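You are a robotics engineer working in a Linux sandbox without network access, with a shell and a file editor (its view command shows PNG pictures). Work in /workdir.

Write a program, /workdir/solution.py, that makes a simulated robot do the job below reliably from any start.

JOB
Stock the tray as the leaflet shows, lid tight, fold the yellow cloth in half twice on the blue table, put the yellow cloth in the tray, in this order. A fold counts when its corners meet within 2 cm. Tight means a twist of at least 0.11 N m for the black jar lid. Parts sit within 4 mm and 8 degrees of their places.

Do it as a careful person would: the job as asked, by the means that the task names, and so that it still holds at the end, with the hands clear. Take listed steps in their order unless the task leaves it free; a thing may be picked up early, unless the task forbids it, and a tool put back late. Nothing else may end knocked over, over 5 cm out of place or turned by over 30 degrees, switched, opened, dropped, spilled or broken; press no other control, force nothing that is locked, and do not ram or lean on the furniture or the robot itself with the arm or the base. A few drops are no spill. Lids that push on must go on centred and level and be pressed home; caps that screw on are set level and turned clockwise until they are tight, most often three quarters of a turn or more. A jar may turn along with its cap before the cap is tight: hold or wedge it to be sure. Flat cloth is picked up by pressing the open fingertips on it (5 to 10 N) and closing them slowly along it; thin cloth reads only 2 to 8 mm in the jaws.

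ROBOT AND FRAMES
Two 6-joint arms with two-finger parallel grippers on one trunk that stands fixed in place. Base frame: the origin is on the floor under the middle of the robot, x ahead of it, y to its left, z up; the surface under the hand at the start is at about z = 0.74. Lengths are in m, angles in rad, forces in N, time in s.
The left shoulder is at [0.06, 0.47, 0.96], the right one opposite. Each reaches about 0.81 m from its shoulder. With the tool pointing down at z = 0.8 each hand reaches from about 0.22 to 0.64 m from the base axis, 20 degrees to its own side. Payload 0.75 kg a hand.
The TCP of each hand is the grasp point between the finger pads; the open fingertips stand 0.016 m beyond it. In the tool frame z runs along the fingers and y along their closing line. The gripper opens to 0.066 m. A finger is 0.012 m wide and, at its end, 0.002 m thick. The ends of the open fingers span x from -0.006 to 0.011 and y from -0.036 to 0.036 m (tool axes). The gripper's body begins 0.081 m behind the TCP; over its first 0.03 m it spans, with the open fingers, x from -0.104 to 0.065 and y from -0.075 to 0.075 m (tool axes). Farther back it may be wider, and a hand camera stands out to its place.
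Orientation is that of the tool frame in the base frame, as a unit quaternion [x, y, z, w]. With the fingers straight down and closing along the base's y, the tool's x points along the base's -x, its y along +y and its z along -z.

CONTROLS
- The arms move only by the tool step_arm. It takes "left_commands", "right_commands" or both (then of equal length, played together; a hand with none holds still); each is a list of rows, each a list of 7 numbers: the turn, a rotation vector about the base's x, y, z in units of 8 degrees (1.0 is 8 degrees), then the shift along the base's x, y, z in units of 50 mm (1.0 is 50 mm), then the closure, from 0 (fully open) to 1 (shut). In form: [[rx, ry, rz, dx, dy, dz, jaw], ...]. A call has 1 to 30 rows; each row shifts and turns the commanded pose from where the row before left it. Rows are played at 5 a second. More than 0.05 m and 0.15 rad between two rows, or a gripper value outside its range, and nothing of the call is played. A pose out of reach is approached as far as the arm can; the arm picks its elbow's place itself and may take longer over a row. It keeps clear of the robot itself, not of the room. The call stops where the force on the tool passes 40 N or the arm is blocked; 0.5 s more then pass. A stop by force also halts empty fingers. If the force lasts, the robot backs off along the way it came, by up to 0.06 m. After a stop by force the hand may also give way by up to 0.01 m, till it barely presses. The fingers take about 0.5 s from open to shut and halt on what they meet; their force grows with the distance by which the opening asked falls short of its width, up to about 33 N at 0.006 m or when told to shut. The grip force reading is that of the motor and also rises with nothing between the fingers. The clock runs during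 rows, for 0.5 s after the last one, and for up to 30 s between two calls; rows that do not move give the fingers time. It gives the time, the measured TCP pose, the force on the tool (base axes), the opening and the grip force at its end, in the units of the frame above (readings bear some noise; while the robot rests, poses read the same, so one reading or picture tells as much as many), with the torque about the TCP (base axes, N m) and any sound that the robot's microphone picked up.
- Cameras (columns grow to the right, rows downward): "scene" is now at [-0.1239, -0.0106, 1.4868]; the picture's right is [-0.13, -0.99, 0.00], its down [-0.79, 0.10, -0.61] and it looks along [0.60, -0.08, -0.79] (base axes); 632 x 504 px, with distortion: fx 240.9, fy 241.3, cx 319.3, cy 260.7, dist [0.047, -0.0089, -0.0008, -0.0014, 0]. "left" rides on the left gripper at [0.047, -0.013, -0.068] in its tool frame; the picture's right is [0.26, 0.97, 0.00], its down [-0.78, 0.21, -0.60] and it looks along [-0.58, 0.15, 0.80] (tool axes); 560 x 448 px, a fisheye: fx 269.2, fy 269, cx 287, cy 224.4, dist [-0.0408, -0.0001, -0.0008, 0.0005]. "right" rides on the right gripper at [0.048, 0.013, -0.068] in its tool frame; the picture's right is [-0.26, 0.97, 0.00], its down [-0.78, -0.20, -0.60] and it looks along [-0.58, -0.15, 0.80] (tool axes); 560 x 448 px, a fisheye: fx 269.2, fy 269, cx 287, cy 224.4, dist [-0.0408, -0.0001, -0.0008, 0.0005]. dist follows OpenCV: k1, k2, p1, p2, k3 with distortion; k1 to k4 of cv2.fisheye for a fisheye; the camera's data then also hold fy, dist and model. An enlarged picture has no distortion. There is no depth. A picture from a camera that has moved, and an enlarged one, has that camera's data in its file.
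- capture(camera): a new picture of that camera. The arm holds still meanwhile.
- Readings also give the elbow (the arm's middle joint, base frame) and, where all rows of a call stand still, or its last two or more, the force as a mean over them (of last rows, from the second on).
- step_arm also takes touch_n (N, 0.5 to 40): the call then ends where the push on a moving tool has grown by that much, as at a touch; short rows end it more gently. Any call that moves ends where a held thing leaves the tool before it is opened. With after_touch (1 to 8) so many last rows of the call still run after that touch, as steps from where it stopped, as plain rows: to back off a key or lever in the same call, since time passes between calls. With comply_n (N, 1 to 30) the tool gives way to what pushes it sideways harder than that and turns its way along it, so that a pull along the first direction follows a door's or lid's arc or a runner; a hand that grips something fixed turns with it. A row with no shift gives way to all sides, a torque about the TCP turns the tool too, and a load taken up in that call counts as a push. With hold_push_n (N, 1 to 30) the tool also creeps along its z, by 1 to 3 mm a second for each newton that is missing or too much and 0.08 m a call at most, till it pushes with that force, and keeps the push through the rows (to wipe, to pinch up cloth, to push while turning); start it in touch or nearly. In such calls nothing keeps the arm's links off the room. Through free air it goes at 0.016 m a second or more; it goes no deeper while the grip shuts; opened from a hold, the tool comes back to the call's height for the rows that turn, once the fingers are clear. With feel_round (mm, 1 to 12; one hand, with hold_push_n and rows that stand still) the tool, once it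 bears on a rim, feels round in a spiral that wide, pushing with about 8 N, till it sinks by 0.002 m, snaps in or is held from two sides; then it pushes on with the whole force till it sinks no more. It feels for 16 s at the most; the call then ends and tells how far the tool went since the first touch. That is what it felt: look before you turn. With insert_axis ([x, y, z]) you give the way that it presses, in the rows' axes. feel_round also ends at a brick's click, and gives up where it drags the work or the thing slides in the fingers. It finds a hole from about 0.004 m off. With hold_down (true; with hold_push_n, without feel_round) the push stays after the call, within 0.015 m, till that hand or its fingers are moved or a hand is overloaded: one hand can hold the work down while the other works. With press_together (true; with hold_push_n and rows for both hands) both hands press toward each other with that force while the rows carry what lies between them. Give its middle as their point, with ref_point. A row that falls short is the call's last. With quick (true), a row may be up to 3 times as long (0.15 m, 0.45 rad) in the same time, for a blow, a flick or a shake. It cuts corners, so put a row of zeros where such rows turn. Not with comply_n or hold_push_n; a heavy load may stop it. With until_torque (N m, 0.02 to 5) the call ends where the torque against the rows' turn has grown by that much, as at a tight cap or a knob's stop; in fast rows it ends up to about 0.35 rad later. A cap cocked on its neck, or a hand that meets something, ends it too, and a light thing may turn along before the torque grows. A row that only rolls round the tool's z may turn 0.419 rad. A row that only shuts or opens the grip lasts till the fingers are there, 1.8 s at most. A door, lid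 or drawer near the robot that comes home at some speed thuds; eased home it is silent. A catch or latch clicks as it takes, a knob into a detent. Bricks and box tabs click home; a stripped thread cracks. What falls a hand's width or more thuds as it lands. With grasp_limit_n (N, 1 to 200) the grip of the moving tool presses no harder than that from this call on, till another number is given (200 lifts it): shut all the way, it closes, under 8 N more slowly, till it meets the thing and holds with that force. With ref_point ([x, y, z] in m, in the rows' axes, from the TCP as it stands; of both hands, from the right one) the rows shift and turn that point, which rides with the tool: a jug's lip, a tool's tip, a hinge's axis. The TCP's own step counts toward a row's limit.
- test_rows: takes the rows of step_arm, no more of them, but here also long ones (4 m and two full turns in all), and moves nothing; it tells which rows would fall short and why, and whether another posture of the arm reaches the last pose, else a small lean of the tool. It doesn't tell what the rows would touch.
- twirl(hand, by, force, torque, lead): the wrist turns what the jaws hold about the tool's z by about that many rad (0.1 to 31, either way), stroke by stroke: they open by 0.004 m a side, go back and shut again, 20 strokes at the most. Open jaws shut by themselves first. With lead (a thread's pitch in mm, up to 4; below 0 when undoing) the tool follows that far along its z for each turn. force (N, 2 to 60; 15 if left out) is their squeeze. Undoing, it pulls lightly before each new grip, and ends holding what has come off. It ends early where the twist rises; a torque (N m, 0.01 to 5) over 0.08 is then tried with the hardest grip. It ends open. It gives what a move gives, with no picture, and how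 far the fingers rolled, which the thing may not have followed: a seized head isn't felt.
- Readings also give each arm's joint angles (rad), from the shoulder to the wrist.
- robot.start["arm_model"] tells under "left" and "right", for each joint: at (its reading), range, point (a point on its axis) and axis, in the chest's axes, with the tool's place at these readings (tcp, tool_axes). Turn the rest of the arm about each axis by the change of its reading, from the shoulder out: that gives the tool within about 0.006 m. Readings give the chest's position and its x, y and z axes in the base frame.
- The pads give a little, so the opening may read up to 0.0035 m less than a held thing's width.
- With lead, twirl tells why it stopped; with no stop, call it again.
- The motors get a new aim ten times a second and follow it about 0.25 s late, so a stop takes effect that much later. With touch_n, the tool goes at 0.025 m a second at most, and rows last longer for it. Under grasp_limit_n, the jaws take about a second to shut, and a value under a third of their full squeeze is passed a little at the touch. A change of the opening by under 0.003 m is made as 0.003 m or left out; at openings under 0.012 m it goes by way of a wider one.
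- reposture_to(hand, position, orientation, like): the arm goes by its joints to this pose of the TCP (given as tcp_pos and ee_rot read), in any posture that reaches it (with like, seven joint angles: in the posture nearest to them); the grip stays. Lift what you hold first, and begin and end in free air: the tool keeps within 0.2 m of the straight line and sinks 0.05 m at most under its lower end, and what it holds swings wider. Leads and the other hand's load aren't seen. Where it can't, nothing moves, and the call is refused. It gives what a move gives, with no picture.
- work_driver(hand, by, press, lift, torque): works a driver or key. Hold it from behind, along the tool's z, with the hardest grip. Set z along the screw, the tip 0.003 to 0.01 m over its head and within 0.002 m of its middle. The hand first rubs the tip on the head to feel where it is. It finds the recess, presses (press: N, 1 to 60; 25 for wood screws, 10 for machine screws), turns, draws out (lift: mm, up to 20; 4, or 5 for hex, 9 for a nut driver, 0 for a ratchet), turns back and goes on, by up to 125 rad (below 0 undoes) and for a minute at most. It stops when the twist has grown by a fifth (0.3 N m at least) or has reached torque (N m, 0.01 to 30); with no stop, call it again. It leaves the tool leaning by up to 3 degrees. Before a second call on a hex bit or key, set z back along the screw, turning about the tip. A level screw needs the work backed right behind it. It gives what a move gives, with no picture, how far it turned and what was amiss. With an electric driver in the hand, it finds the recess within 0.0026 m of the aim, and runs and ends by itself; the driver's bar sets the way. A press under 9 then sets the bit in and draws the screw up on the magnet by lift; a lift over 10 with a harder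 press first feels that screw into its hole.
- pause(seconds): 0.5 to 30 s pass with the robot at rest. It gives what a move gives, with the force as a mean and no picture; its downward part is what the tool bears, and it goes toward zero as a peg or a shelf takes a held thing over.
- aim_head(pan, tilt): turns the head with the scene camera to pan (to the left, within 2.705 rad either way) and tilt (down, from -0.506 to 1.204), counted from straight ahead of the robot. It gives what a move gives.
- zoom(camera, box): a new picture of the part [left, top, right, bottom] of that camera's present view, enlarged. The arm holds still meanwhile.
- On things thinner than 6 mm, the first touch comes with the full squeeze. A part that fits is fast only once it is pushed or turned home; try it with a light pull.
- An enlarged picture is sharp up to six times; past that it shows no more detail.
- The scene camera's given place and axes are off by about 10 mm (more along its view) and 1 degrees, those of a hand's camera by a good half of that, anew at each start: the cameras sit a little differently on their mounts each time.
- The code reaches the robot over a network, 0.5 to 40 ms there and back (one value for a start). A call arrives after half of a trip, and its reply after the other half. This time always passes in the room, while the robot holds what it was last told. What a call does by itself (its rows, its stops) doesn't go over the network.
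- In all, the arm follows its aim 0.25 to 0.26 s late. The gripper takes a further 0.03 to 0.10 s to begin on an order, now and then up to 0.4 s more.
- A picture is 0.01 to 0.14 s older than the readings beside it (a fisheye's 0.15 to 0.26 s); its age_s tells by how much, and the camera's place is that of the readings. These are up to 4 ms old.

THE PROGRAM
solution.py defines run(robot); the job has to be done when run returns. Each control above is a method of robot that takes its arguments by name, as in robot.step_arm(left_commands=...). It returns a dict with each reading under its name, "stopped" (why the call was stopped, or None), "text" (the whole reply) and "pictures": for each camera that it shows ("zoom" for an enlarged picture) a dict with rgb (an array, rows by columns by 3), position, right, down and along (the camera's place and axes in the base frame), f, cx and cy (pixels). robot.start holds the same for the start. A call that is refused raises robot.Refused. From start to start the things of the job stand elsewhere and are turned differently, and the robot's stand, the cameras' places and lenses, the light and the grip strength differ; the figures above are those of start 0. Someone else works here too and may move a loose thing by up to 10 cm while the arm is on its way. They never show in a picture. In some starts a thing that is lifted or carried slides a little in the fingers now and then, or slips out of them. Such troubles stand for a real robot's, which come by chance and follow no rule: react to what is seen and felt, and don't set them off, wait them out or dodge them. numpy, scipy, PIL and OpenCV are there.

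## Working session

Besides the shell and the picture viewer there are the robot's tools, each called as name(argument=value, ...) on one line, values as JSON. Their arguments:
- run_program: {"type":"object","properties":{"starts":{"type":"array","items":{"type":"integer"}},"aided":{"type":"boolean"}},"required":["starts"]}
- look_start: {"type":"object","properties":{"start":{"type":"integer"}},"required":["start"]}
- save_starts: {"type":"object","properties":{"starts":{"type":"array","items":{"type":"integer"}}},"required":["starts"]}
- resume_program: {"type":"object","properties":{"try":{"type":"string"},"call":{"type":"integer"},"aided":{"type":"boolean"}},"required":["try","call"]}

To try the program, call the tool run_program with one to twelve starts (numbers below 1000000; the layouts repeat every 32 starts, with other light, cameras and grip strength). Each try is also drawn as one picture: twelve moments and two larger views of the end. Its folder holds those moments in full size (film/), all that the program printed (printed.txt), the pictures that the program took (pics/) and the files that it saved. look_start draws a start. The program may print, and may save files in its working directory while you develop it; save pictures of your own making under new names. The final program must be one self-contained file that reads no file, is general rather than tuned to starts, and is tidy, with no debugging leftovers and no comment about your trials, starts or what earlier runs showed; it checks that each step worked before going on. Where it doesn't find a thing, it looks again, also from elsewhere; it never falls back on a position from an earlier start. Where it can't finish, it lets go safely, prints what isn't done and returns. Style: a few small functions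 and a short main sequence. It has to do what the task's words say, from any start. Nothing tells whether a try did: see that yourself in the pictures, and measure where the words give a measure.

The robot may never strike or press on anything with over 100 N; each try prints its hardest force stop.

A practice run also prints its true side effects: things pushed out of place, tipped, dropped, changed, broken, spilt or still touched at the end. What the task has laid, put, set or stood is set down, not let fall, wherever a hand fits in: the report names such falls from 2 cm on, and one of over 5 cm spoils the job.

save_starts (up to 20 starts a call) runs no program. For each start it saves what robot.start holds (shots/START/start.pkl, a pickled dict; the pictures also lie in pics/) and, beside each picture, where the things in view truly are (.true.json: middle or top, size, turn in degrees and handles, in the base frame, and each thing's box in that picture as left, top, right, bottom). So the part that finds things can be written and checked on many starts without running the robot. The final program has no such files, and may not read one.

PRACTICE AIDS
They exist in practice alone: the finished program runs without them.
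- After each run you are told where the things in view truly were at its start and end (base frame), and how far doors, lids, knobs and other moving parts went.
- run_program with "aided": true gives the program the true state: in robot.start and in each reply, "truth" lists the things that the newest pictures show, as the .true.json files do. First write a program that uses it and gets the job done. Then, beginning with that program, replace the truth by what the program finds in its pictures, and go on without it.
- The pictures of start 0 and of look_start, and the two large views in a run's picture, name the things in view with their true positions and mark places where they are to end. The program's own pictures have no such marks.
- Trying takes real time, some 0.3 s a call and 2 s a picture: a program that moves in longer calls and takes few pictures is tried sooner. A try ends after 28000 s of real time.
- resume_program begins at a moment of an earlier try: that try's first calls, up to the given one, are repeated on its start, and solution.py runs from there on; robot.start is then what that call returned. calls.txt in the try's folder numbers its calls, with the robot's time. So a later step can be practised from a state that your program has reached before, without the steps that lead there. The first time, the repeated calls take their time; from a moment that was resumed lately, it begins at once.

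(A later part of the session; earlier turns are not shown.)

```bash
cd /workdir && sed -n 150,195p src/85_handling.py; cat src/40_tray.py src/50_parts.py src/60_bench.py
```

```text
def aside(bench, y, least):
    """How far from the tray to work so as to be at this y between the arms, but at least so far."""
    return max(y - bench.spot(0, 0)[1], least)


def between(bench):
    """The level pose between the two pinches whose y axis points from the right one to the left one."""
    left, right = map(fingertips, bench.arms)
    return frame((left + right) / 2, np.radians(bearing(left - right) - 90) * UP)


def lay(bench, grips, y, drop, end, tilt=0):
    """Let the cloth hang by this drop before the table, and draw it over the near edge till the hands are at `end`."""
    path = (0.07, drop + 0.05, 0), (-0.03, drop + 0.03, 0), (-0.03, drop - 0.05, 0), (0.1, drop - 0.09, tilt / 3), (end, 0.11, tilt)
    start, way = between(bench), [bench.desk @ frame((x, apply(inv(bench.desk), bench.spot(0, y))[1], z), (0, -np.radians(a), 0)) for x, z, a in path]
    start[2, 3] = max(start[2, 3] + 0.1, TABLE + 0.14)
    carry(grips, [nudged(start, part * gap(start, way[0])) for part in np.linspace(0, 1, 5)] + way[1:2])
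    carry(grips, way[2:], 0.12)


def lay_out(bench, margin, drop):
    """Lay the cloth out from whatever the hands hold; the right one keeps this margin from the tray."""
    yaw, span = bearing(bench.desk[:3, 0]), min(length(fingertips(bench.left) - fingertips(bench.right)), 0.34)
    turn, apart = wrapped(yaw - bearing(between(bench)[:3, 0])), np.clip((0.27 - span) * 5, 0, 0.5)
    trace("apart", round(span, 3), round(turn))  #DEV
    grips = {arm: frame((0, arm.sign * span / 2, 0), (-arm.sign * apart, 0, 0)) @ tool((0, 0, 0), heading_of(arm, turn) - yaw)
             for arm in bench.arms}
    lay(bench, grips, margin + span / 2, drop, drop - 0.025)


def set_down(bench):
    """Draw the cloth out to its end, lower it as far as there is room for the hands, and open the right one."""
    things, paths = bench.obstacles(), {}
    for arm in bench.arms:
        poses = [reaching(arm, tool(level(fingertips(arm) + (0.12 - z) * 0.7 * bench.desk[:3, 0], z), heading_of(arm)))
                 for z in np.arange(0.02, 0.1, 0.01)]
        paths[arm] = [next((pose for pose in poses if clearance(pose, 0.05, things) > 0.008), arm.pose)]
    together(paths, 0.12)
    release(bench.right)


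# ---------------------------------------------------------------- spreading the cloth

# two tips and the picks to take them: none for a left hand that keeps its hold, only the left one's to fetch the right tip
# ---------------------------------------------------------------- the tray

class Tray:
    """The tray's shape: origin under its middle, the rack of holes towards +x."""

    HALF, HEIGHT, RACK = np.array([0.154, 0.12]), 0.03, 0.086
    WELL, FLOOR = np.array([-0.034, 0.0]), 0.006  # middle and height of the open compartment's floor
    HOLES = {"jar": (0.080, 0.023), "spray": (0.010, 0.016), "roll-on": (-0.043, 0.0108), "stick": (-0.092, 0.0089)}

    def __init__(self, pose):
        self.pose = pose

    def hole(self, name):
        return apply(self.pose, (0.12, self.HOLES[name][0], self.HEIGHT))

    def edges(self, eye, reach):
        """Points, tangents, wood-side normals and pixel bias of the outline and, for a close fit, the rims."""
        parts, (x, y), rack = [], self.HALF, self.RACK

        def line(start, end, z, bias=0.0):
            points = np.linspace((*start, z), (*end, z), int(length(np.subtract(end, start)) / 0.006))[1:-1]
            inward = np.cross(UP, unit(points[-1] - points[0]))
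            return points, np.tile(inward, (len(points), 1)), np.full(len(points), bias)

        corners = [(rack, -y), (x, -y), (x, y), (rack, y), (-x, y), (-x, -y), (rack, -y)]
        for i, ends in enumerate(zip(corners, corners[1:])):
            points, inward, bias = line(*ends, self.HEIGHT)
            ahead = (eye - points[0]) @ inward[0]
            if ahead < -0.01:
                parts.append((points * [1, 1, 0], 0 * inward + UP, bias))
            if i < 3 and (ahead > 0 or reach < 9):
                parts.append((points, inward, bias))
            elif ahead > 0.01:  # a wall with a rounded top
                outward = unit(np.cross(np.cross(inward[0], UP), eye - points[0]))
                parts.append((points + 0.003 * (inward - UP + outward * np.sign(outward[2])), inward, bias))
        if reach < 9:
            parts.append(line((rack - 3e-4, y), (rack - 3e-4, -y), self.HEIGHT, 1.2))
            for centre, radius in self.HOLES.values():
                out = np.array([towards(a) for a in np.linspace(0, 360, int(radius * 1500), endpoint=False)])
                parts.append(((0.12, centre, self.HEIGHT) + radius * out, out, np.full(len(out), -0.3)))
        points, inward, bias, along = (np.concatenate(a) for a in zip(*[
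            (p, n, b, np.gradient(p, axis=0)) for p, n, b in parts]))
        return points, unit(along), inward, bias

    @staticmethod
    def contrast(colours, edges, reach):
        red, blue = colours[..., 0], colours[..., 2]
        wood = red - 0.7 * blue if reach < 9 else 100 * (red - blue) / (red + blue + 20)
        return wood[:, 2:] - wood[:, :-2]

    def surface(self, step=0.007):
        points = plane_grid(-self.HALF, self.HALF + 1e-6, step, self.HEIGHT).reshape(-1, 3)
        points[np.abs(points[:, :2] - self.WELL).max(1) < 0.112, 2] = self.FLOOR
        return apply(self.pose, points)

    def covers(self, points, margin=0.0):
        return np.all(np.abs(apply(inv(self.pose), points)[..., :2]) < self.HALF + margin, axis=-1)


def rough_tray(view):
    """Where the picture best shows a wooden rectangle with four dark holes on blue."""
    grid = plane_grid((0.1, -0.7), (0.9, 0.7), 0.003, TABLE + Tray.HEIGHT)
    rgb = sample(view.rgb, view.project(grid))
    wood = np.clip((rgb[..., 0] - rgb[..., 2]) / (rgb.sum(-1) + 10) * 6, -1, 1).astype(np.float32)
    dark = np.log(blur(rgb[..., 0], 6) + 5) - np.log(blur(rgb[..., 0], 1) + 5)
    patch = plane_grid((-0.21, -0.21), (0.2101, 0.2101), 0.003, 0)
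    best = (-np.inf, None)
    for yaw in np.radians(np.arange(-45, 46, 3)):
        local = apply(frame(turn=-yaw * UP), patch)[..., :2]
        outside = (np.abs(local) - Tray.HALF).max(-1)
        outline = (outside < 0) * (outside > -0.03) / 1.0 - (outside > 0) * (outside < 0.03) / 1.0
        holes = sum(length(local - (0.12, y)) < radius for y, radius in Tray.HOLES.values()) / 1.0
        score = sum(cv2.matchTemplate(image, np.float32(mask / np.abs(mask).sum()), cv2.TM_CCORR)
                    for image, mask in ((wood, outline), (dark, holes)))
        i, j = np.unravel_index(score.argmax(), score.shape)
        if score[i, j] > best[0]:
            best = (score[i, j], frame((*grid[i + 70, j + 70, :2], TABLE), yaw * UP))
    return best[1]


# ---------------------------------------------------------------- the parts

class Part:
    """A turned part: its outline from the foot to the top as (height, radius, colour from there on), in mm."""

    def __init__(self, name, grip, *outline):
        self.name, self.grip, self.pose = name, grip / 1000, None
        self.outline = np.array([point[:2] for point in outline]) / 1000
        self.colours = np.array([point[2] for point in outline[:-1]])
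        self.normals = unit(np.diff(self.outline, axis=0))[:, ::-1] * [-1, 1]
        self.height, self.radius = self.outline.max(0)

    def girth(self, z):
        return np.interp(z, *self.outline[:self.outline[:, 0].argmax() + 1].T, left=0, right=0)

    def rings(self, step):
        """Height, radius, outward normal (up, out) and stretch number of rings all over the surface."""
        rings = []
        for i, (start, end) in enumerate(zip(self.outline, self.outline[1:])):
            count = int(length(end - start) / step) + 1
            rings += [(*(start + (end - start) * (k + 0.5) / count), *self.normals[i], i) for k in range(count)]
        return np.array(rings).T

    def hides(self, points, eye):
        """Which of these points the part itself hides from the eye."""
        ray = points[:, None] + unit(eye - points)[:, None] * np.arange(0.002, 0.06, 0.002)[:, None]
        return ((length(ray[..., :2]) < self.girth(ray[..., 2]) - 5e-4) & (ray[..., 2] < self.outline[-1, 0])).any(1)

    def edges(self, eye, reach):
        """Points, tangents, inward normals and pixel bias of the outline and the borders between colours."""
        z, r, up, out, _ = self.rings(0.002)
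        cosine = (out * r + up * (z - eye[2])) / (out * length(eye[:2]) + 1e-9)
        z, r, up, out, cosine = (a[np.abs(cosine) < 1] for a in (z, r, up, out, cosine))
        parts = []
        for side in (1, -1):
            angle = np.arctan2(eye[1], eye[0]) + side * np.arccos(cosine)
            parts.append((around(z, r, angle), around(out, -up, angle), -around(up, out, angle)))
        for i, (z, r) in enumerate(self.outline[1:-1]):
            angle = np.linspace(0, 2 * np.pi, int(r * 3000), endpoint=False)
            points, faces = around(z, r, angle), [around(*normal, angle) for normal in self.normals[i:i + 2]]
            seen = [((eye - points) * face).sum(1) > 0 for face in faces]
            convex = np.linalg.det(self.normals[i:i + 2]) < 0
            use = (seen[0] != seen[1]) & convex | seen[0] & seen[1] & (self.colours[i] != self.colours[i + 1])
            parts.append((points[use], around(0, 1, angle + np.pi / 2)[use], -(faces[0] + faces[1])[use]))
        points, along, inward = (np.concatenate(a) for a in zip(*parts))
        shown = ~self.hides(points, eye)
        return points[shown], along[shown], inward[shown], np.zeros(shown.sum())

    @staticmethod
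    def contrast(colours, edges, reach):
        root = 16 * np.sqrt(np.maximum(colours, 0))
        change = root[:, 2:] - root[:, :-2]
        return length(change - 0.5 * change.mean(-1, keepdims=True))

    def surface(self, step=0.005):
        """Points all over the part, their normals and their colours."""
        z, r, up, out, stretch = self.rings(step)[..., None]
        angle = np.linspace(0, 2 * np.pi, 14, endpoint=False)
        return (around(z, r, angle).reshape(-1, 3), around(up, out, angle).reshape(-1, 3),
                self.colours[stretch.astype(int)].repeat(len(angle)))

    def probes(self, eye):
        """For each colour, points that show it to the eye; for None, points just beside the part."""
        points, normals, colours = self.surface()
        sight = unit(eye - points)
        shown = ((sight * normals).sum(1) > 0.2) & ~self.hides(points, eye)
        probes = {colour: points[shown & (colours == colour)] for colour in set(colours[shown])}
        rim, along, inward = self.edges(eye, 0)[:3]
        sight = unit(eye - rim)
        across = unit(np.cross(along, sight))
        beside = rim - 0.004 * across * np.sign((across * inward).sum(1))[:, None]
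        return {**probes, None: beside[~self.hides(beside - 0.03 * sight, eye)]}

    def stance(self, heading=None):
        """Its pose on a level surface through the origin: upright, or lying with its top towards `heading`."""
        if heading is None:
            return np.eye(4)
        foot, top = self.outline[2:4, 1].max(), self.radius
        slope = np.arctan((top - foot) / self.height)
        return (frame(UP * (foot + top) / 2, np.radians(heading) * UP) @ frame(turn=(0, np.pi / 2 - slope, 0))
                @ frame(-UP * self.height / 2))

    def match(self, view, stance, places):
        """How well the picture shows the part in this stance at each of the places, from 0 to 1."""
        scores = {}
        for colour, points in self.probes(apply(inv(stance), view.eye - places.mean(0))).items():
            points = apply(stance, points[::len(points) // 24 + 1])
            pixels = view.project(places[:, None] + points)
            if colour is not None:
                scores[colour] = (sample(view.likeness(colour), pixels) * view.contains(pixels)).mean(1)
            else:
                beside = 1 - np.max([sample(view.likeness(c), pixels) for c in set(self.colours)], 0).mean(1)
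        return np.mean(np.sqrt(list(scores.values())), 0) ** 2 * beside

    def search(self, view, places):
        """Where on these places the picture shows the part, upright or lying; None if it does not."""
        coloured, found = np.max([blur(view.likeness(colour), 2) for colour in set(self.colours)], 0), []
        for stance in map(self.stance, [None, *range(0, 360 if self.height > self.radius else 0, 12)]):
            near = places[sample(coloured, view.project(places + apply(stance, UP * self.height / 2))) > 0.2]
            if len(near):
                scores = self.match(view, stance, near)
                found.append((scores.max() * (1 + stance[2, 2]), shifted(stance, near[scores.argmax()])))
        found = [pose for score, pose in sorted(found, key=lambda f: -f[0])[:5] if score > 0.2]
        fits = [self.refine([view], pose) for pose in found]
        pose, share = max(fits, key=lambda f: f[1] + 0.05 * f[0][2, 2], default=(None, 0))
        trace("search", self.name, [(round(f[0][2, 2]), round(f[1], 2)) for f in fits], None if pose is None else pose[:3, 3])  #DEV
        return pose if share > 0.6 else None

    def refine(self, views, pose, spread=None, axes=np.eye(4), reach=0.005):
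        """The pose fitted to the pictures' edges, and the share of them that match.

        It may shift and turn by about `spread` in the given axes; by default it stays on its surface.
        """
        spread = spread or [0.01, 0.01, 0.0007, 1e-3, 1e-3, 1e-3 if pose[2, 2] > 0.5 else 0.2]
        pivot = frame(apply(pose, UP * self.grip), turn_of(axes))

        def place(x):
            return [pivot @ frame(x[:3], x[3:]) @ inv(pivot) @ pose] * len(views)

        pixels = min(view.picture["f"] / length(view.eye - pivot[:3, 3]) for view in views) * reach
        x, shares = fit_shape(views, self, place, spread, reaches=np.maximum(pixels / np.array([1, 1, 2, 4, 8]), 2.5))
        return place(x)[0], shares.mean()


def around(z, r, angle):
    return np.stack(np.broadcast_arrays(r * np.cos(angle), r * np.sin(angle), z), -1)


def make_parts():
    """The parts in the leaflet's order, each with the height at which it is gripped."""
    return [
        Part("jar", 33, (0, 0, "white"), (0, 22.2, "white"), (19.4, 22.3, "green"), (36.2, 22.3, "white"),
             (39, 22.2, "white"), (41.5, 19.1, "white"), (51, 19.1, "white"), (51, 16.5, "white"), (49.3, 16.5, "balm"),
             (49.3, 0)),
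        Part("lid", 8, (0, 0, "black"), (0, 22.9, "black"), (14, 22.9, "black"), (14, 0)),
        Part("spray", 50, (0, 0, "brown"), (0, 13, "brown"), (1.4, 14.7, "brown"), (16.3, 14.9, "label"),
             (25.4, 14.9, "brown"), (35, 14.7, "brown"), (41, 11.5, "brown"), (44, 7, "brown"), (44.5, 10.2, "lime"),
             (56.5, 10.1, "lime"), (57, 8.3, "lime"), (76.8, 7.6, "lime"), (78, 6.5, "lime"), (78, 0)),
        Part("roll-on", 42, (0, 0, "brown"), (0, 9.4, "brown"), (1, 9.9, "brown"), (21.9, 10.1, "orange"),
             (46.1, 10.1, "brown"), (50.2, 10, "orange"), (68.5, 10, "orange"), (69.8, 9.1, "orange"), (69.8, 0)),
        Part("stick", 54, (0, 0, "wood"), (0, 6.2, "wood"), (3.3, 7.8, "wood"), (60, 7.9, "wood"), (66, 7.1, "wood"),
             (73, 10.7, "wood"), (82, 10.8, "wood"), (86.5, 7.5, "wood"), (88, 0))]


# ---------------------------------------------------------------- the bench: calibration and map

LEAFLET_UP = np.array([0.55, 0, 1])  # the slope of the leaflet's face
TRUNK = (0.175, 0.835)  # x of the front and z of the top of the deck between the arms


def looking(wrist, target, heading):
    """Tool pose with the wrist at a given place and the hand camera turned to the target."""
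    pose = tool(wrist, heading)
    for _ in range(3):
        have, want = pose[:3, :3] @ unit((-0.35, 0, 0.94)), unit(target - apply(pose, (0.047, 0, 0.132)))
        pose = nudged(pose, np.r_[0, 0, 0, np.cross(have, want)])
    return pose @ frame((0, 0, 0.2))


class Bench:
    """The robot at its table: both arms, the head camera and the tray, in one calibrated frame."""

    # wrist places and headings from which each hand camera looks at the tray to calibrate its arm
    SIGHTS = {"right": [((0.23, -0.40, 1.12), 10), ((0.23, -0.16, 1.04), 10), ((0.23, -0.16, 1.04), 90),
                        ((0.50, -0.18, 1.06), 90), ((0.50, -0.18, 1.11), -60), ((0.51, -0.40, 1.06), -30)],
              "left": [((0.30, 0.20, 1.14), 10), ((0.21, -0.05, 1.06), 10), ((0.21, -0.06, 1.02), -95),
                       ((0.39, 0.02, 1.06), -125), ((0.46, 0.10, 1.06), 10), ((0.48, 0.20, 1.06), -40)]}

    def __init__(self, robot):
        self.robot = robot
        self.left, self.right = self.arms = Arm(robot, "left"), Arm(robot, "right")
        self.head, self.correction, self.tray = None, np.eye(4), None
        self.bounds, self.desk, self.leaflet, self.heap = None, None, None, np.zeros((0, 3))
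        self.parts = make_parts()
        self.loose = list(self.parts)

    def park(self, *arms):
        """Take the hands up and aside, out of the head camera's way."""
        for arm in arms or self.arms:
            home = tool((0.3, 0.45 * arm.sign, 1.06))
            if length(gap(arm.pose, home)) > 0.05:
                arm.move(raised(arm.pose, max(TABLE + 0.17 - arm.pose[2, 3], 0)), home, speed=0.24)

    def look(self, centre=None, radius=0.1):
        """A head picture: the whole view, or enlarged to a ball of this radius."""
        if centre is None:
            self.head = self.robot.capture(camera="scene")["pictures"]["scene"]
            return View(self.head, self.correction)
        whole = View(self.head, self.correction)
        size = np.array(whole.rgb.shape[1::-1])
        depth = (centre - whole.eye) @ whole.pose[:3, 2]
        half = size * np.clip(self.head["f"] * radius / depth / size[1], 1 / 14, 0.49)
        middle = np.clip(whole.project(centre), half, size - half)
        box = [int(round(v)) for v in np.r_[middle - half, middle + half]]
        return View(self.robot.zoom(camera="scene", box=box)["pictures"]["zoom"], self.correction)

    def find_tray(self):
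        """Find the tray, and by it the true pose of the head camera over the table."""
        for pan, tilt in ((0.0, 0.88), (-0.35, 0.8), (0.35, 0.95)):
            self.robot.aim_head(pan=pan, tilt=tilt)
            self.tray = Tray(rough_tray(self.look()))
            view = self.look(self.tray.pose[:3, 3], 0.19)
            x, share = fit_shape([view], self.tray, lambda x: [view.pose @ inv(nudged(view.pose, x)) @ self.tray.pose],
                                 [0.03] * 6, reaches=(24, 12, 8, 5, 3, 2))
            trace("head", np.round(x * ([1e3] * 3 + [57] * 3), 1), share)  #DEV
            if share[0] > 0.5:
                self.correction = nudged(view.pose, x) @ inv(view.pose)
                return
        raise Trouble("the tray was not found")

    def track_tray(self):
        """Follow the tray if it has been moved; gives the picture of it."""
        for attempt in range(2):
            start = rough_tray(self.look()) if attempt else self.tray.pose
            view = self.look(start[:3, 3], 0.19)
            x, share = fit_shape([view], self.tray, lambda x: [nudged(start, np.r_[x[:2], 0, 0, 0, x[2]])],
                                 [0.02, 0.02, 0.05], reaches=(12, 8, 5, 3, 2))
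            move = nudged(start, np.r_[x[:2], 0, 0, 0, x[2]]) @ inv(self.tray.pose)
            trace("tray", share, np.round(x * 1000, 1))  #DEV
            if share[0] > 0.45:
                if length(apply(move, self.tray.hole("stick")) - self.tray.hole("stick")) > 0.002:
                    self.move_tray(move)
                break
        return view

    def move_tray(self, move):
        for thing in [self.tray] + [part for part in self.parts if part not in self.loose]:
            thing.pose = move @ thing.pose

    def calibrate(self):
        """Fit the arms' errors and the tray's place to hand pictures of the tray."""
        views, first = [], self.tray.pose
        for arm in self.arms:
            for wrist, heading in self.SIGHTS[arm.side]:
                arm.move(looking(wrist, apply(first, (0.03, 0, 0.02)), heading), speed=0.24)
                views.append((arm, arm.look()))
            self.park(arm)
        self.fit(views)

    def fit(self, views):
        first = self.tray.pose

        def parts(x):
            return {self.left: x[:18], self.right: x[18:36]}, nudged(first, np.r_[x[36:38], 0, 0, 0, x[38]])

        def place(x):
            errors, tray = parts(x)
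            return [inv(arm.camera_correction(view.q, errors[arm])) @ tray for arm, view in views]

        x, shares = fit_shape([view for _, view in views], self.tray, place, np.r_[ARM_SPREAD, ARM_SPREAD, 0.02, 0.02, 0.03],
                              reaches=(45, 30, 20, 12, 8, 5, 3, 2))
        errors, self.tray.pose = parts(x)
        self.left.error, self.right.error = errors[self.left], errors[self.right]
        self.correction = self.tray.pose @ inv(first) @ self.correction
        trace("calibrated", np.round(shares, 2), self.tray.pose[:3, 3], np.degrees(turn_of(self.tray.pose)))  #DEV
        for arm in self.arms: trace(arm.side, np.round(np.degrees(arm.error[:6]), 2), np.round(arm.error[6:] * 1000, 1))  #DEV
        if np.median(shares.reshape(2, -1), 1).min() < 0.55:
            raise Trouble("the hand cameras could not make out the tray")

    def map_table(self):
        """Find the blue table's bounds and the face of the leaflet that stands on it."""
        view, grid = self.look(), plane_grid((0.1, -0.8), (1.1, 0.8), 0.005, TABLE)
        pixels = view.project(grid)
        blue = (sample(view.likeness("table"), pixels) > 0.3) & view.contains(pixels)
        blue = grid[largest(blue) > 0]
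        self.bounds = ConvexHull(blue[:, :2]).equations
        along = frame(turn=np.radians(wrapped(4 * cv2.minAreaRect(np.float32(blue[:, :2]))[2]) / 4) * UP)
        self.desk = along @ frame((np.percentile(apply(inv(along), blue)[:, 0], 0.5), 0, TABLE))
        trace("desk", self.desk[:3, 3], np.degrees(turn_of(self.desk)[2]))  #DEV
        view = self.look(apply(self.tray.pose, (0.2, 0.2, 0.05)), 0.25)
        places = plane_grid(*apply(self.tray.pose, [(0.1, 0, 0), (0.3, 0.5, 0)])[:, :2], 0.005, TABLE).reshape(-1, 3)
        white, along = view.likeness("white"), np.linspace(0.01, 0.1, 8)[:, None]
        face = np.r_[along * (0, -2, 0) + 0.006 * LEAFLET_UP, along * LEAFLET_UP + (0, -0.006, 0)]
        beside = np.r_[along * (0, -2, 0) - (0.008, 0, 0), along * LEAFLET_UP + (0, 0.008, 0)]
        best = (-np.inf, None)
        for turn in (frame(turn=np.radians(yaw) * UP) for yaw in range(-12, 13, 2)):
            on, off = (sample(white, view.project(places[:, None] + apply(turn, p))).mean(1) for p in (face, beside))
            best = max(best, ((on - off).max(), shifted(turn, places[(on - off).argmax()])), key=lambda b: b[0])
        trace("leaflet", best[0], best[1][:3, 3], np.degrees(turn_of(best[1])[2]))  #DEV
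        self.leaflet = apply(best[1], [(0, -y, 0) + z * LEAFLET_UP for y in np.linspace(0, 0.42, 29)
                                       for z in np.linspace(0, 0.265, 20)])

    def on_table(self, points, margin=0.0):
        return (np.asarray(points)[..., :2] @ self.bounds[:, :2].T + self.bounds[:, 2]).max(-1) < -margin

    def spot(self, x, y, z=0.0):
        """The place x behind the table's near edge, y to the left of the tray and z over the table."""
        return apply(self.desk, (x, y + apply(inv(self.desk), self.tray.surface(0.02))[:, 1].max(), z))

    def table_places(self, step, margin=0.0):
        """Places on the table that the tray and the leaflet leave free."""
        places = plane_grid((0.15, -0.6), (0.85, 0.7), step, TABLE).reshape(-1, 3)
        places = places[self.on_table(places, margin) & ~self.tray.covers(places, margin)]
        return places[cKDTree(self.leaflet[:, :2]).query(places[:, :2])[0] > 0.012 + margin]

    def overlook(self):
        """Pictures of the table and the tray, the head's first, each with the places to search in it."""
        self.park()
        tray_view = self.track_tray()
        on_table, on_tray = self.table_places(0.004, 0.004), self.tray.surface(0.004)
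        yield self.look(apply(self.tray.pose, (0.05, 0.33, 0.02)), 0.36), on_table
        yield tray_view, on_tray[on_tray[:, 2] < TABLE + 0.01]
        yield tray_view, on_tray[on_tray[:, 2] > TABLE + 0.01]
        for arm, y in ((self.left, 0.4), (self.right, 0.15), (self.left, 0.2)):
            target = apply(self.tray.pose, (0, y, 0))
            self.travel(arm, looking(target + 0.38 * UP + 0.12 * unit(arm.shoulder - target), target,
                                     bearing(target - arm.shoulder)))
            view = arm.look()
            self.park(arm)
            yield view, on_table

    def survey(self, wanted, distrust=False):
        """Map the cloth and the loose parts anew, looking from elsewhere too until the wanted part is found."""
        for i, (view, places) in enumerate(self.overlook()):
            if i == 0:
                grid = plane_grid((0.15, -0.6), (0.85, 0.7), 0.01, TABLE + 0.01)
                cloth = (sample(view.likeness("cloth"), view.project(grid)) > 0.3) & self.on_table(grid)
                depth = cv2.distanceTransform(largest(cloth & ~self.tray.covers(grid, 0.03)), cv2.DIST_L2, 3)
                self.heap = (grid + np.minimum(0.012 * depth, 0.055)[..., None] * UP)[depth > 0]
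            for part in self.loose if i == 0 else [wanted]:
                pose = part.search(view, places)
                part.pose = part.pose if pose is None and (i or part is not wanted) else pose
            if wanted.pose is not None and (i or not distrust):
                return
        if wanted.pose is None:
            raise Trouble(f"the {wanted.name} was not found")

    def obstacles(self, but=None):
        parts = [apply(part.pose, part.surface()[0]) for part in self.parts if part is not but and part.pose is not None]
        return np.concatenate([self.tray.surface(), self.leaflet, self.heap, *parts])

    def travel(self, arm, goal, load=None):
        """Go to the goal over whatever is in the way. `load` is a carried part and its pose in the tool."""
        things = self.obstacles(load and load[0])
        tree = cKDTree(things)
        carried = apply(load[1], load[0].surface(0.01)[0]) if load else np.zeros((1, 3))
        start, level = arm.pose, max(arm.pose[2, 3], goal[2, 3])
        for lift in np.arange(0, 0.25, 0.02):
            ends = [arm.within_reach(raised(pose, level + lift - pose[2, 3])) for pose in (start, goal)]
            way = arm.swing(*ends)
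            if all(clearance(pose, arm.width, things) > 0.015 and tree.query(apply(pose, carried))[0].min() > 0.022
                   and pose[2, 3] > level - 0.02 for pose in way):
                break
        return arm.move(*way, goal, speed=0.24)


def clearance(pose, width, things):
    """How far the hand is from these points, and its body from the table and the robot's trunk."""
    x, _, z = apply(pose, BODY).T
    body = min(z.min() - TABLE, np.maximum(x - TRUNK[0], z - TRUNK[1]).min()) - 0.008
    return min(hand_distance(apply(inv(pose), things), width).min(), body)
```

```bash
cd /workdir && cat src/70_stock.py; cat dev/harness.py; cat exp/both.py; cat build.py
```

```text
# ---------------------------------------------------------------- stocking the tray

DEPTH = 0.02  # of the holes
LID_RESTS, LID_SINKS = 0.047, 0.005  # how high on the jar the loose lid rests, and how far it screws down
LID_TURN, STEP = 540, 8  # degrees: the length of its thread, and one row of turning
TIGHT = 0.11  # N m
PLAY = 0.016  # how much wider than a part the fingers open


def opening(part, play=PLAY):
    return min(2 * part.girth(part.grip) + play, OPEN)


def effort(arm, pose, width, things):
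    """The cost of working at this pose: infinite where the arm cannot get or the hand does not fit."""
    if arm.stretch(pose) > REACH:
        return np.inf
    room = min(clearance(raised(pose, up), width, things) for up in (0, 0.03))
    if room < 0.003:
        return np.inf
    return arm.strain(pose) + 0.1 * arm.strain(arm.within_reach(raised(pose, 0.06))) + 0.01 / min(room, 0.02)


def holds(part, pose):
    """Ways to take the part at this pose: (lean, tool pose) for the fingers round its gripping height."""
    if pose[2, 2] > 0.5:
        ways = [(lean, heading) for lean in (0, 10, 20, 30, 36, 42) for heading in range(0, 360, 15)]
    else:
        ways = [(lean, bearing(pose[:3, 2]) + flip) for lean in (-40, -35, -28, -20, 0, 15, 30, 50) for flip in (0, 180)]
    return [(lean, tool(apply(pose, UP * part.grip), heading, lean) @ frame(-PINCH)) for lean, heading in ways]


def best_placing(arm, part, held, goals, things):
    """The cheapest of the goal poses for a part with this pose in the tool: (cost, tool pose)."""
    poses = [goal @ inv(held) for goal in goals]
    return min(((effort(arm, pose, opening(part, 0.008), things), pose) for pose in poses), key=lambda p: p[0])


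def best_move(bench, arm, part, pose, goals):
    """The cheapest way for an arm to take the part at `pose` to one of the goals: (cost, tool pose to take it)."""
    things, best, placings = bench.obstacles(part), (np.inf, None), {}
    for lean, hand in holds(part, pose):
        cost = effort(arm, hand, opening(part), things) + abs(lean) / 15
        if cost < best[0]:
            key = lean if pose[2, 2] > 0.5 else hand.tobytes()
            if key not in placings:
                placings[key] = best_placing(arm, part, inv(hand) @ pose, goals, things)[0]
            best = min(best, (cost + placings[key], hand), key=lambda b: b[0])
    return best


def spins(pose):
    return [pose @ frame(turn=np.radians(spin) * UP) for spin in range(0, 360, 15)]


def seat(bench, part):
    """The part's pose when it is in its place."""
    if part.name == "lid":
        return frame(bench.tray.hole("jar") + (LID_RESTS - DEPTH) * UP)
    return frame(bench.tray.hole(part.name) - DEPTH * UP)


def resting(part, spot, heading=None):
    stance = part.stance(heading)
    return shifted(stance, spot - apply(stance, UP * part.height / 2) * [1, 1, 0])


def plan(bench, part, wanted):
    """Arm, tool pose to take the part, and where to set it down out of the wanted part's way or on its own; None is its seat."""
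    right, seats = bench.right, spins(seat(bench, part))
    cost, hand = best_move(bench, right, part, part.pose, seats) if part is wanted else (np.inf, None)
    best = (cost, right, hand, None)
    spots = bench.table_places(0.02, 0.05)
    spots = spots if part is wanted else spots[length(spots - wanted.pose[:3, 3]) > 0.16]
    room = cKDTree(bench.obstacles(part)[:, :2]).query(spots[:, :2])[0]
    far = np.max([length(spots - arm.shoulder) for arm in bench.arms], 0)
    for tried, spot in enumerate(spots[np.argsort(far - 2 * np.minimum(room, 0.07))[:12]]):
        if best[0] < 6 + 2 * tried:
            break
        upright = resting(part, spot)
        stops = [(best_move(bench, right, part, upright, seats)[0] + 2, upright)]
        for heading in range(-135, 181, 45) if part.pose[2, 2] < 0.5 else ():
            pose = resting(part, spot, heading)
            stops.append((2 + min(best_move(bench, right, part, pose, seats)[0],
                                  best_move(bench, right, part, pose, spins(upright))[0] / 4 + stops[0][0]), pose))
        for later, pose in sorted(stops, key=lambda stop: stop[0]):
            for arm in bench.arms if later < best[0] else ():
                now, hand = best_move(bench, arm, part, part.pose, spins(pose))
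                best = min(best, (later + now / 4, arm, hand, pose), key=lambda b: b[0])
    trace("cost", cost, best[0])  #DEV
    return best[1:] if best[0] < np.inf else None


def next_move(bench, wanted):
    """The part to move and the plan for it: the wanted one, or else the nearest one that may be in its way."""
    parts = [part for part in bench.loose if part.pose is not None]
    for part in sorted(parts, key=lambda part: length(part.pose[:3, 3] - wanted.pose[:3, 3]))[:3]:
        if way := plan(bench, part, wanted):
            return part, *way
    raise Trouble(f"no hand can get at the {wanted.name}")


def approach(bench, arm, part, hand, width):
    """Bring the hand to this pose at the part, following it by the hand's camera; gives whether it is still there."""
    held, top = inv(hand) @ part.pose, apply(part.pose, part.surface()[0])[:, 2].max()
    arm.closure = closure_for(width)
    bench.travel(arm, arm.within_reach(raised(hand, max(top + 0.04 - hand[2, 3], 0.03))))
    for height in (0.012, 0):
        pose, share = part.refine([arm.look()], part.pose, reach=0.008)
        trace("take", part.name, round(share, 2), np.round(gap(part.pose, pose)[:3] * 1000, 1), np.round(gap(pose @ inv(held), arm.pose) * 1000, 1))  #DEV
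        if share < 0.42 or not arm.lower(raised(pose @ inv(held), height)):
            return False
        part.pose = pose
    return True


def take(bench, arm, part, hand):
    """Grip the part; gives its pose in the tool, or None if the hand has missed it."""
    if approach(bench, arm, part, hand, opening(part)):
        held = inv(arm.pose) @ part.pose
        held[1, 3] -= apply(held, UP * part.grip)[1]
        if abs(arm.grip(0, 5) - 2 * part.girth(part.grip) + 0.001) < 0.004:
            return held
    let_go(arm, part)
    return None


def let_go(arm, part):
    arm.grip(opening(part, 0.01))
    arm.move(raised(arm.pose, 0.02), speed=0.08)
    arm.move(arm.within_reach(raised(arm.pose, 0.05)))


def sight_held(bench, arm, part, held):
    """The part's pose in the tool as the hand's and the head's cameras show it now: it may have slid down."""
    hand = arm.pose
    views = [arm.look(), bench.look(apply(hand @ held, UP * part.height / 2), 0.06)]
    views[1].hand, views[1].width = hand, arm.width
    best = (0.35, held)
    for slide in np.arange(0, min(part.height - part.grip + 0.004, 0.03), 0.007):
        if best[0] < 0.6:
            pose, share = part.refine(views, raised(hand @ held, -slide), [0.004, 0.001, 0.004, 0.015, 0.15, 0.015], hand)
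            trace("held", part.name, slide, round(share, 2), np.round(gap(held, inv(hand) @ pose) * ([1e3] * 3 + [57] * 3), 1))  #DEV
            best = max(best, (share - 2 * slide, inv(hand) @ pose), key=lambda b: b[0])
    return best[1]


def put(bench, arm, part, held, stop):
    """Carry the part to the stop, or without one to its seat, and lower it there; gives whether it got there."""
    goal = seat(bench, part) if stop is None else stop
    rim = 0 if stop is not None else 0.004 if part.name == "lid" else DEPTH
    hand = best_placing(arm, part, held, spins(goal), bench.obstacles(part))[1]
    arm.move(raised(arm.pose, 0.02), speed=0.1)
    bench.travel(arm, arm.within_reach(raised(hand, rim + 0.04)), (part, held))
    for _ in range(4):
        arm.lower(raised(hand, rim + 0.022))
        if arm.width < part.girth(part.grip):
            return False
        held = sight_held(bench, arm, part, held)
        hand = min((pose @ inv(held) for pose in spins(goal)), key=lambda pose: length(gap(hand, pose)))
        free = arm.lower(raised(hand, rim + 0.002)) and arm.lower(hand)
        if rim and not free:
            arm.press(4, feel_round=4)
        part.pose = arm.pose @ held
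        trace("put", part.name, np.round(gap(hand, arm.pose) * 1000, 1))  #DEV
        if not rim or part.pose[2, 3] - goal[2, 3] < max(rim / 2, 0.004):
            arm.ease()
            return True
        arm.move(raised(hand, rim + 0.03), speed=0.1)
    return False


def seated(bench, part):
    """Whether the head camera shows the part in its place."""
    bench.park()
    bench.track_tray()
    goal = seat(bench, part)
    view = bench.look(apply(goal, UP * part.grip), 0.07)
    pose, share = part.refine([view], goal, [0.002, 0.002, 0.002, 0.05, 0.05, 1e-3])
    trace("seated", part.name, round(share, 2), np.round(gap(goal, pose) * ([1e3] * 3 + [57] * 3), 1), part.match(view, frame(), goal[None, :3, 3]))  #DEV
    return share > (0.75 if part.name == "lid" else 0.45)


def stock(bench, wanted):
    """Bring a part to its place, by way of a free spot if the right hand cannot take it there at once."""
    misses = 0
    for _ in range(10):
        bench.survey(wanted, distrust=misses % 3 == 2)
        part, arm, hand, stop = next_move(bench, wanted)
        trace("plan", part.name, arm.side, hand[:3, 3], np.round(hand[:3, 2], 2), None if stop is None else (stop[:3, 3], stop[:3, 2]))  #DEV
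        held = take(bench, arm, part, hand)
        if held is None:
            misses += 1
            continue
        start = part.pose
        done = put(bench, arm, part, held, stop)
        if not done and arm.width > part.girth(part.grip):
            put(bench, arm, part, held, start)
        let_go(arm, part)
        if done and stop is None and seated(bench, part):
            part.pose = seat(bench, part)
            bench.loose.remove(part)
            return
    raise Trouble(f"the {wanted.name} could not be brought to its place")


def draw_tray(bench, goal, near):
    """Slide the tray by its front wall till it is so near to this pose."""
    arm, grip = bench.right, tool((0.004 - Tray.HALF[0], -0.075, 0.03), 90)
    for _ in range(3):
        bench.park()
        bench.track_tray()
        trace("draw", np.round(gap(bench.tray.pose, goal) * ([1e3] * 3 + [57] * 3), 1))  #DEV
        if length(gap(bench.tray.pose, goal) * [1, 1, 1, 0, 0, 0.15]) < near:
            return
        arm.closure = closure_for(0.04)
        bench.travel(arm, raised(bench.tray.pose @ grip, 0.04))
        if arm.lower(bench.tray.pose @ grip) and arm.grip(0) > 0.004:
            arm.move(goal @ grip, speed=0.05)
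            bench.move_tray(goal @ inv(bench.tray.pose))
        arm.grip(0.04)
        arm.move(raised(arm.pose, 0.05))
    raise Trouble("the tray could not be moved")


def on_lid(lid, heading):
    return tool(apply(lid.pose, UP * 0.007), heading) @ frame(-TIPS * UP)


def stroke(bench, arm, lid):
    """Headings of the longest clockwise turn that the hand can give the lid."""
    things, best, headings = bench.obstacles(lid), [], []
    for heading in range(168, -180, -STEP):
        fits = arm.strain(on_lid(lid, heading)) < np.inf and clearance(on_lid(lid, heading), OPEN, things) > 0.002
        headings = headings + [heading] if fits else []
        best = max(best, headings, key=len)
    return best[max(len(best) // 2 - 12, 0):][:24]


def turn_lid(arm, lid, steps, share):
    """Press the gripped lid down with a share of the grip's force and turn it by some steps; gives the twists."""
    axis, twists, force = frame(lid.pose[:3, 3]), [], max(share * arm.reply["right_grip_force"], 14)
    arm.drive[1] = 1
    arm.play(arm.rows([arm.pose], [1], force) + arm.rest())
    start=arm.pose; trace("loaded", arm.force)  #DEV
    for run in np.array_split(range(steps), steps // 9 + 1):
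        turns = [axis @ frame(turn=np.radians(-STEP * (k + 1)) * UP) @ inv(axis) @ arm.pose for k in range(len(run))]
        if arm.press(force, arm.rows(turns, [1] * len(turns), force)):
            arm.push = 0.0
            return []
        twists.append(arm.reply["right_ft_torque"][2])
    a=arm.pose  #DEV
    arm.move(arm.pose)
    trace("unloaded", steps, round(np.degrees(np.arccos(-a[2,2]))), round(force,1), twists, "slid", np.round(1000*(apply(a,TIPS)-apply(start,TIPS)),1), "back", np.round(1000*(fingertips(arm)-apply(a,TIPS)),1), arm.force)  #DEV
    return twists


def screw_down(bench, lid):
    """Turn the lid stroke by stroke, pressing the jar fast in its hole; gives whether the twist has risen enough."""
    arm, turned, idle, share = bench.right, 0, [], 0.5
    headings = stroke(bench, arm, lid)
    for _ in range(14 * (len(headings) > 5)):
        lid.pose = raised(lid.pose, seat(bench, lid)[2, 3] - LID_SINKS * min(turned / LID_TURN, 1) - lid.pose[2, 3])
        if take(bench, arm, lid, on_lid(lid, headings[0])) is None:
            bench.park()
            bench.track_tray()
            lid.pose = seat(bench, lid)
            continue
        twists = turn_lid(arm, lid, len(headings) - 1, share)
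        let_go(arm, lid)
        bench.look(apply(bench.tray.pose,(0.06,0.04,0.03)),0.12); j,l,t=truth('white tester jar'),truth('black jar lid'),truth('wooden tray'); trace("twist", turned, round(np.mean(twists or 0),2), *((j['yaw'], l['yaw'], l['centre'][2], t['centre'][:2], t['yaw']) if j else ()))  #DEV
        if turned < LID_TURN / 2:
            idle += twists
        elif turned >= LID_TURN and twists:
            if np.mean(twists) > np.median(idle) + TIGHT:
                return True
            share = min(share + 0.07, 0.7)
        turned += STEP * (len(headings) - 1) * bool(twists)
    return False


def tighten(bench, lid):
    """Screw the lid down with the hand upright, for which the tray may have to stand nearer for a while."""
    home, out = bench.tray.pose, (lid.pose[:3, 3] - bench.right.shoulder) * [1, 1, 0]
    draw_tray(bench, shifted(home, -unit(out) * max(length(out) - 0.568, 0)), 0.016)
    tight = screw_down(bench, lid)
    draw_tray(bench, home, 0.03)
    lid.pose = raised(seat(bench, lid), -LID_SINKS)
    if not tight:
        raise Trouble("the lid did not get tight")


import pickle, time, os, sys, traceback
np.set_printoptions(precision=4, suppress=True, linewidth=200)
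REC = None
def trace(*a):
    if REC: REC.log(*a)
    elif os.environ.get('TRACE'): print(*a)
def keep(name, thing):
    if REC: pickle.dump(thing, open(f'{REC.n:04d}_{name}.pkl', 'wb'))
def draw(name, image):
    if REC: cv2.imwrite(f'{REC.n:04d}_{name}.png', np.uint8(np.clip(image, 0, 255))[..., ::-1])
def truth(name):
    return REC.truth.get(name)
class Rec:
    def __init__(s, robot):
        global REC
        REC = s; s.truth = {}
        s._r = robot; s.Refused = robot.Refused; s.start = robot.start; s.n = 0; s.t0 = time.time()
        s.f = open('log.pkl', 'wb'); s.txt = open('log.txt', 'w'); s._dump('start', {}, robot.start); s.last = robot.start
    def _dump(s, name, kw, r):
        q = {k: v for k, v in r.items() if k != 'pictures'}
        q['pictures'] = {k: {a: b for a, b in v.items() if a != 'rgb'} for k, v in r.get('pictures', {}).items()}
        for k, v in r.get('pictures', {}).items(): cv2.imwrite(f'p{s.n:04d}_{k}.png', np.asarray(v['rgb'])[..., ::-1], [cv2.IMWRITE_PNG_COMPRESSION, 1])
        for t in r.get('truth', None) or []: s.truth[t['name']] = t
        pickle.dump((s.n, name, kw, q), s.f); s.f.flush()
    def log(s, *a):
        print(f'[{s.n} t={s.last.get("time", 0):.0f}]', *a, file=s.txt, flush=True)
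    def __getattr__(s, name):
        fn = getattr(s._r, name)
        def call(**kw):
            r = fn(**kw); s.n += 1; s._dump(name, kw, r)
            if 'time' in r: s.last = r
            return r
        return call

def checkpoint(b, name):
    import copy
    robot = b.robot; b.robot = None
    for a in b.arms: a.robot = None; a.reply = {k: v for k, v in a.reply.items() if k != 'pictures'}
    head = b.head; b.head = dict(head, rgb=np.zeros(np.shape(head['rgb']), np.uint8))
    import zlib
    plain = lambda o: dict(o.__dict__)
    state = dict(plain(b), arms=None, left=plain(b.left), right=plain(b.right), tray=b.tray.pose, parts=[p.pose for p in b.parts], loose=[p.name for p in b.loose], truth=REC.truth)
    open(f'{REC.n:04d}_{name}.state', 'wb').write(zlib.compress(pickle.dumps(state)))
    b.robot = robot; b.head = head
    for a in b.arms: a.robot = robot
def restore(robot, blob):
    import zlib, base64
    state = pickle.loads(zlib.decompress(base64.b64decode(blob) if isinstance(blob, str) else blob))
    b = Bench.__new__(Bench); b.__dict__.update(state); b.robot = robot
    if REC: REC.truth = {**state['truth'], **REC.truth}
    for side in ('left', 'right'):
        a = Arm.__new__(Arm); a.push = 0.0; a.__dict__.update(state[side]); a.robot = robot; setattr(b, side, a)
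    b.arms = (b.left, b.right); b.tray = Tray(state['tray']); b.parts = make_parts()
    for p, pose in zip(b.parts, state['parts']): p.pose = pose
    b.loose = [p for p in b.parts if p.name in state['loose']]
    return b
def report(*names):
    for n in names or ('white tester jar','black jar lid','tester spray','orange roll-on','massage stick','wooden tray'):
        t=truth(n)
        if t: trace('truth',{k:v for k,v in t.items() if k not in('box','size','foot_top_z')})
def cloth_truth(arm=None):
    t=truth('yellow cloth')
    if not t: return None
    return np.array(t['own_corners']).round(3).tolist(), t['lies_open']
def gaps():
    c=np.array(truth('yellow cloth')['own_corners']); return [round(1000*length(c[i]-c[j])) for i,j in ((0,1),(1,2),(2,3),(3,0),(0,2),(1,3))]
def snap(b,name,outline=None):
    if not REC: return
    if outline and name=='spread': v=outline.view
    elif name=='end': v=b.look(apply(b.tray.pose,(-0.03,0,0)),0.13)
    elif name in('fold1','fold2','turned','patted'): v=b.look(outline.centre,0.16 if name in('fold1','turned') else 0.11)
    else: v=b.look(b.spot(0.18,0.1 if name!='hang' else -0.1,0.08 if name in('hang','lay') else 0),0.3 if name=='lay' else 0.22)
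    t=truth('yellow cloth')
    if name=='spread' and b.robot.last['time']>VARIANT.get('limit',380): raise b.robot.Refused('practice time is up')
    trace('snap',name,cloth_truth(),gaps(),[(a.side,fingertips(a).round(3),a.width) for a in b.arms if holding(a)])
    img=np.uint8(v.rgb).copy(); px=lambda p:tuple(int(round(u)) for u in v.project(p))
    if outline and name=='spread':
        for p in outline.points[::4]: cv2.circle(img,px(p),0,(255,0,255),-1)
        for tip in outline.tips():
            cv2.circle(img,px(tip.at),4,(255,0,0) if tip.doubt<1.5 else (0,0,0),1); cv2.putText(img,f'{tip.doubt:.1f}',px(tip.at-unit(tip.sides.sum(0))*0.015),0,0.5,(255,255,255),1,cv2.LINE_AA)
    for k,c in enumerate(t['own_corners'] if t else []):
        cv2.circle(img,px(c),2,(0,255,0),-1); cv2.putText(img,f'{k}',px(np.add(c,(-0.015,0.0,0))),0,0.55,(0,255,0),1,cv2.LINE_AA)
    cv2.putText(img,f'{REC.n} {name} {t["lies_open"]} {[g for g in gaps() if g<100] if name not in ("spread","lay") else ""}',(3,20),0,0.7,(255,255,255),2,cv2.LINE_AA)
    draw('snap',img)
def clear_table(b):
    NAMES=dict(zip('jar lid spray roll-on stick'.split(),('white tester jar','black jar lid','tester spray','orange roll-on','massage stick')))
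    for again in range(3):
        try: b.survey(b.loose[0])
        except Trouble: pass
        missed=[]
        for part in sorted([p for p in b.loose if p.pose is not None],key=lambda p:-p.height*(p.pose[2,2]>0.5)):
            things=b.obstacles(part)
            c,arm,hand=min(((effort(a,h,opening(part),things)+abs(l)/15,a,h) for a in b.arms for l,h in holds(part,part.pose)[::2]),key=lambda c:c[0])
            if c==np.inf: missed.append(part); continue
            other=b.left if arm is b.right else b.right; b.park(other)
            arm.closure=1-opening(part,0.025)/OPEN
            b.travel(arm,arm.within_reach(raised(hand,0.07))); arm.move(raised(hand,0.02),hand)
            if arm.grip(0,3)<0.006: missed.append(part); arm.move(arm.within_reach(raised(hand,0.12))); continue
            arm.move(arm.within_reach(raised(hand,0.12)),tool((b.desk[0,3]-0.045,0.15*arm.sign,0.87),bearing(-hand[:3,0])),speed=0.24)
            if arm.width<0.006: missed.append(part)
            arm.grip(OPEN,2)
            part.pose=None
        for p in missed: p.pose=None
        b.loose=missed
        if not missed: break
    b.loose=[]; b.heap=np.zeros((0,3))
def resumed(robot):
    t,call,closure,blob=min(STATES,key=lambda s:abs(s[0]-robot.start['time']))
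    robot=Rec(robot); robot.n=call; b=restore(robot,blob)
    for a in b.arms: a.reply=robot.start; a.closure=closure.get(a.side,a.closure)
    return b
VARIANT={'limit':1100}
def eyes(b,name,outline):
    out=b.desk[:3,0]*(-1 if name=='fold1' else 1); end=outline.end(out)
    for s in ((1,-1) if name=='fold1' else (1,)):
        v=b.look(end.corners[s],0.05); trace('zoom',name,s)
    if name=='fold2':
        t=end.corners[1]; b.travel(b.left,looking(t+(-0.03,0.17,0.24),t,-80)); b.left.look(); trace('eye2'); b.park()
_snap=snap
def snap(b,name,outline=None):
    if name=='over': return trace('snap over',cloth_truth(),gaps(),[(a.side,fingertips(a).round(3),a.width) for a in b.arms if holding(a)])
    _snap(b,name,outline)
    if name in('fold1','fold2'): eyes(b,name,outline)
def run(robot):
    robot=Rec(robot); b=Bench(robot); set_up(b); checkpoint(b,'step')
    try:
        for part in b.parts[:2]: stock(b,part)
        checkpoint(b,'lid'); tighten(b,b.parts[1]); b.park(); b.look(apply(b.tray.pose,(0.06,0.04,0.03)),0.12); report('white tester jar','black jar lid','wooden tray')
    except Trouble as e: print(e); trace('trouble',e); put_down(b)
    clear_table(b); b.park()
    try: fold_and_stow(b)
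    except (Trouble,robot.Refused) as e: print(e)
"""joins src/*.py; `python3 build.py` gives the final program, `python3 build.py exp/x.py` a practice program"""
import sys,glob,re
text=''.join(open(f).read() for f in sorted(glob.glob('/workdir/src/*.py')))
if len(sys.argv)>1:
    text+='\n\n'+open('/workdir/dev/harness.py').read()+'\n\n'+open(sys.argv[1]).read()
    if len(sys.argv)>2:
        import base64,pickle
        states=[]
        for a in sys.argv[2:]:
            folder,calls=a.split(':'); calls=[int(c) for c in calls.split(',')]
            for call in calls:
                st=[f for f in sorted(glob.glob(f'/workdir/runs/{folder}/*.state')) if int(f.split('/')[-1][:4])<=call][-1]
                f=open(f'/workdir/runs/{folder}/log.pkl','rb'); closure={}
                while True:
                    try: n,name,kw,q=pickle.load(f)
                    except EOFError: break
                    if n>call: break
                    for side in('left','right'):
                        if side+'_commands' in kw: closure[side]=kw[side+'_commands'][-1][6]
                    if 'time' in q: t=q['time']
                states.append((t,call,closure,base64.b64encode(open(st,'rb').read()).decode()))
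        text+='\nSTATES=%r\n'%states
    open('/workdir/solution.py','w').write(text)
    open('/workdir/dev/sol.py','w').write(text)
else:
    text=''.join(l for l in text.splitlines(True) if not l.rstrip().endswith('#DEV')).rstrip()+'\n'
    open('/workdir/solution.py','w').write(text)
compile(text,'solution.py','exec')
```

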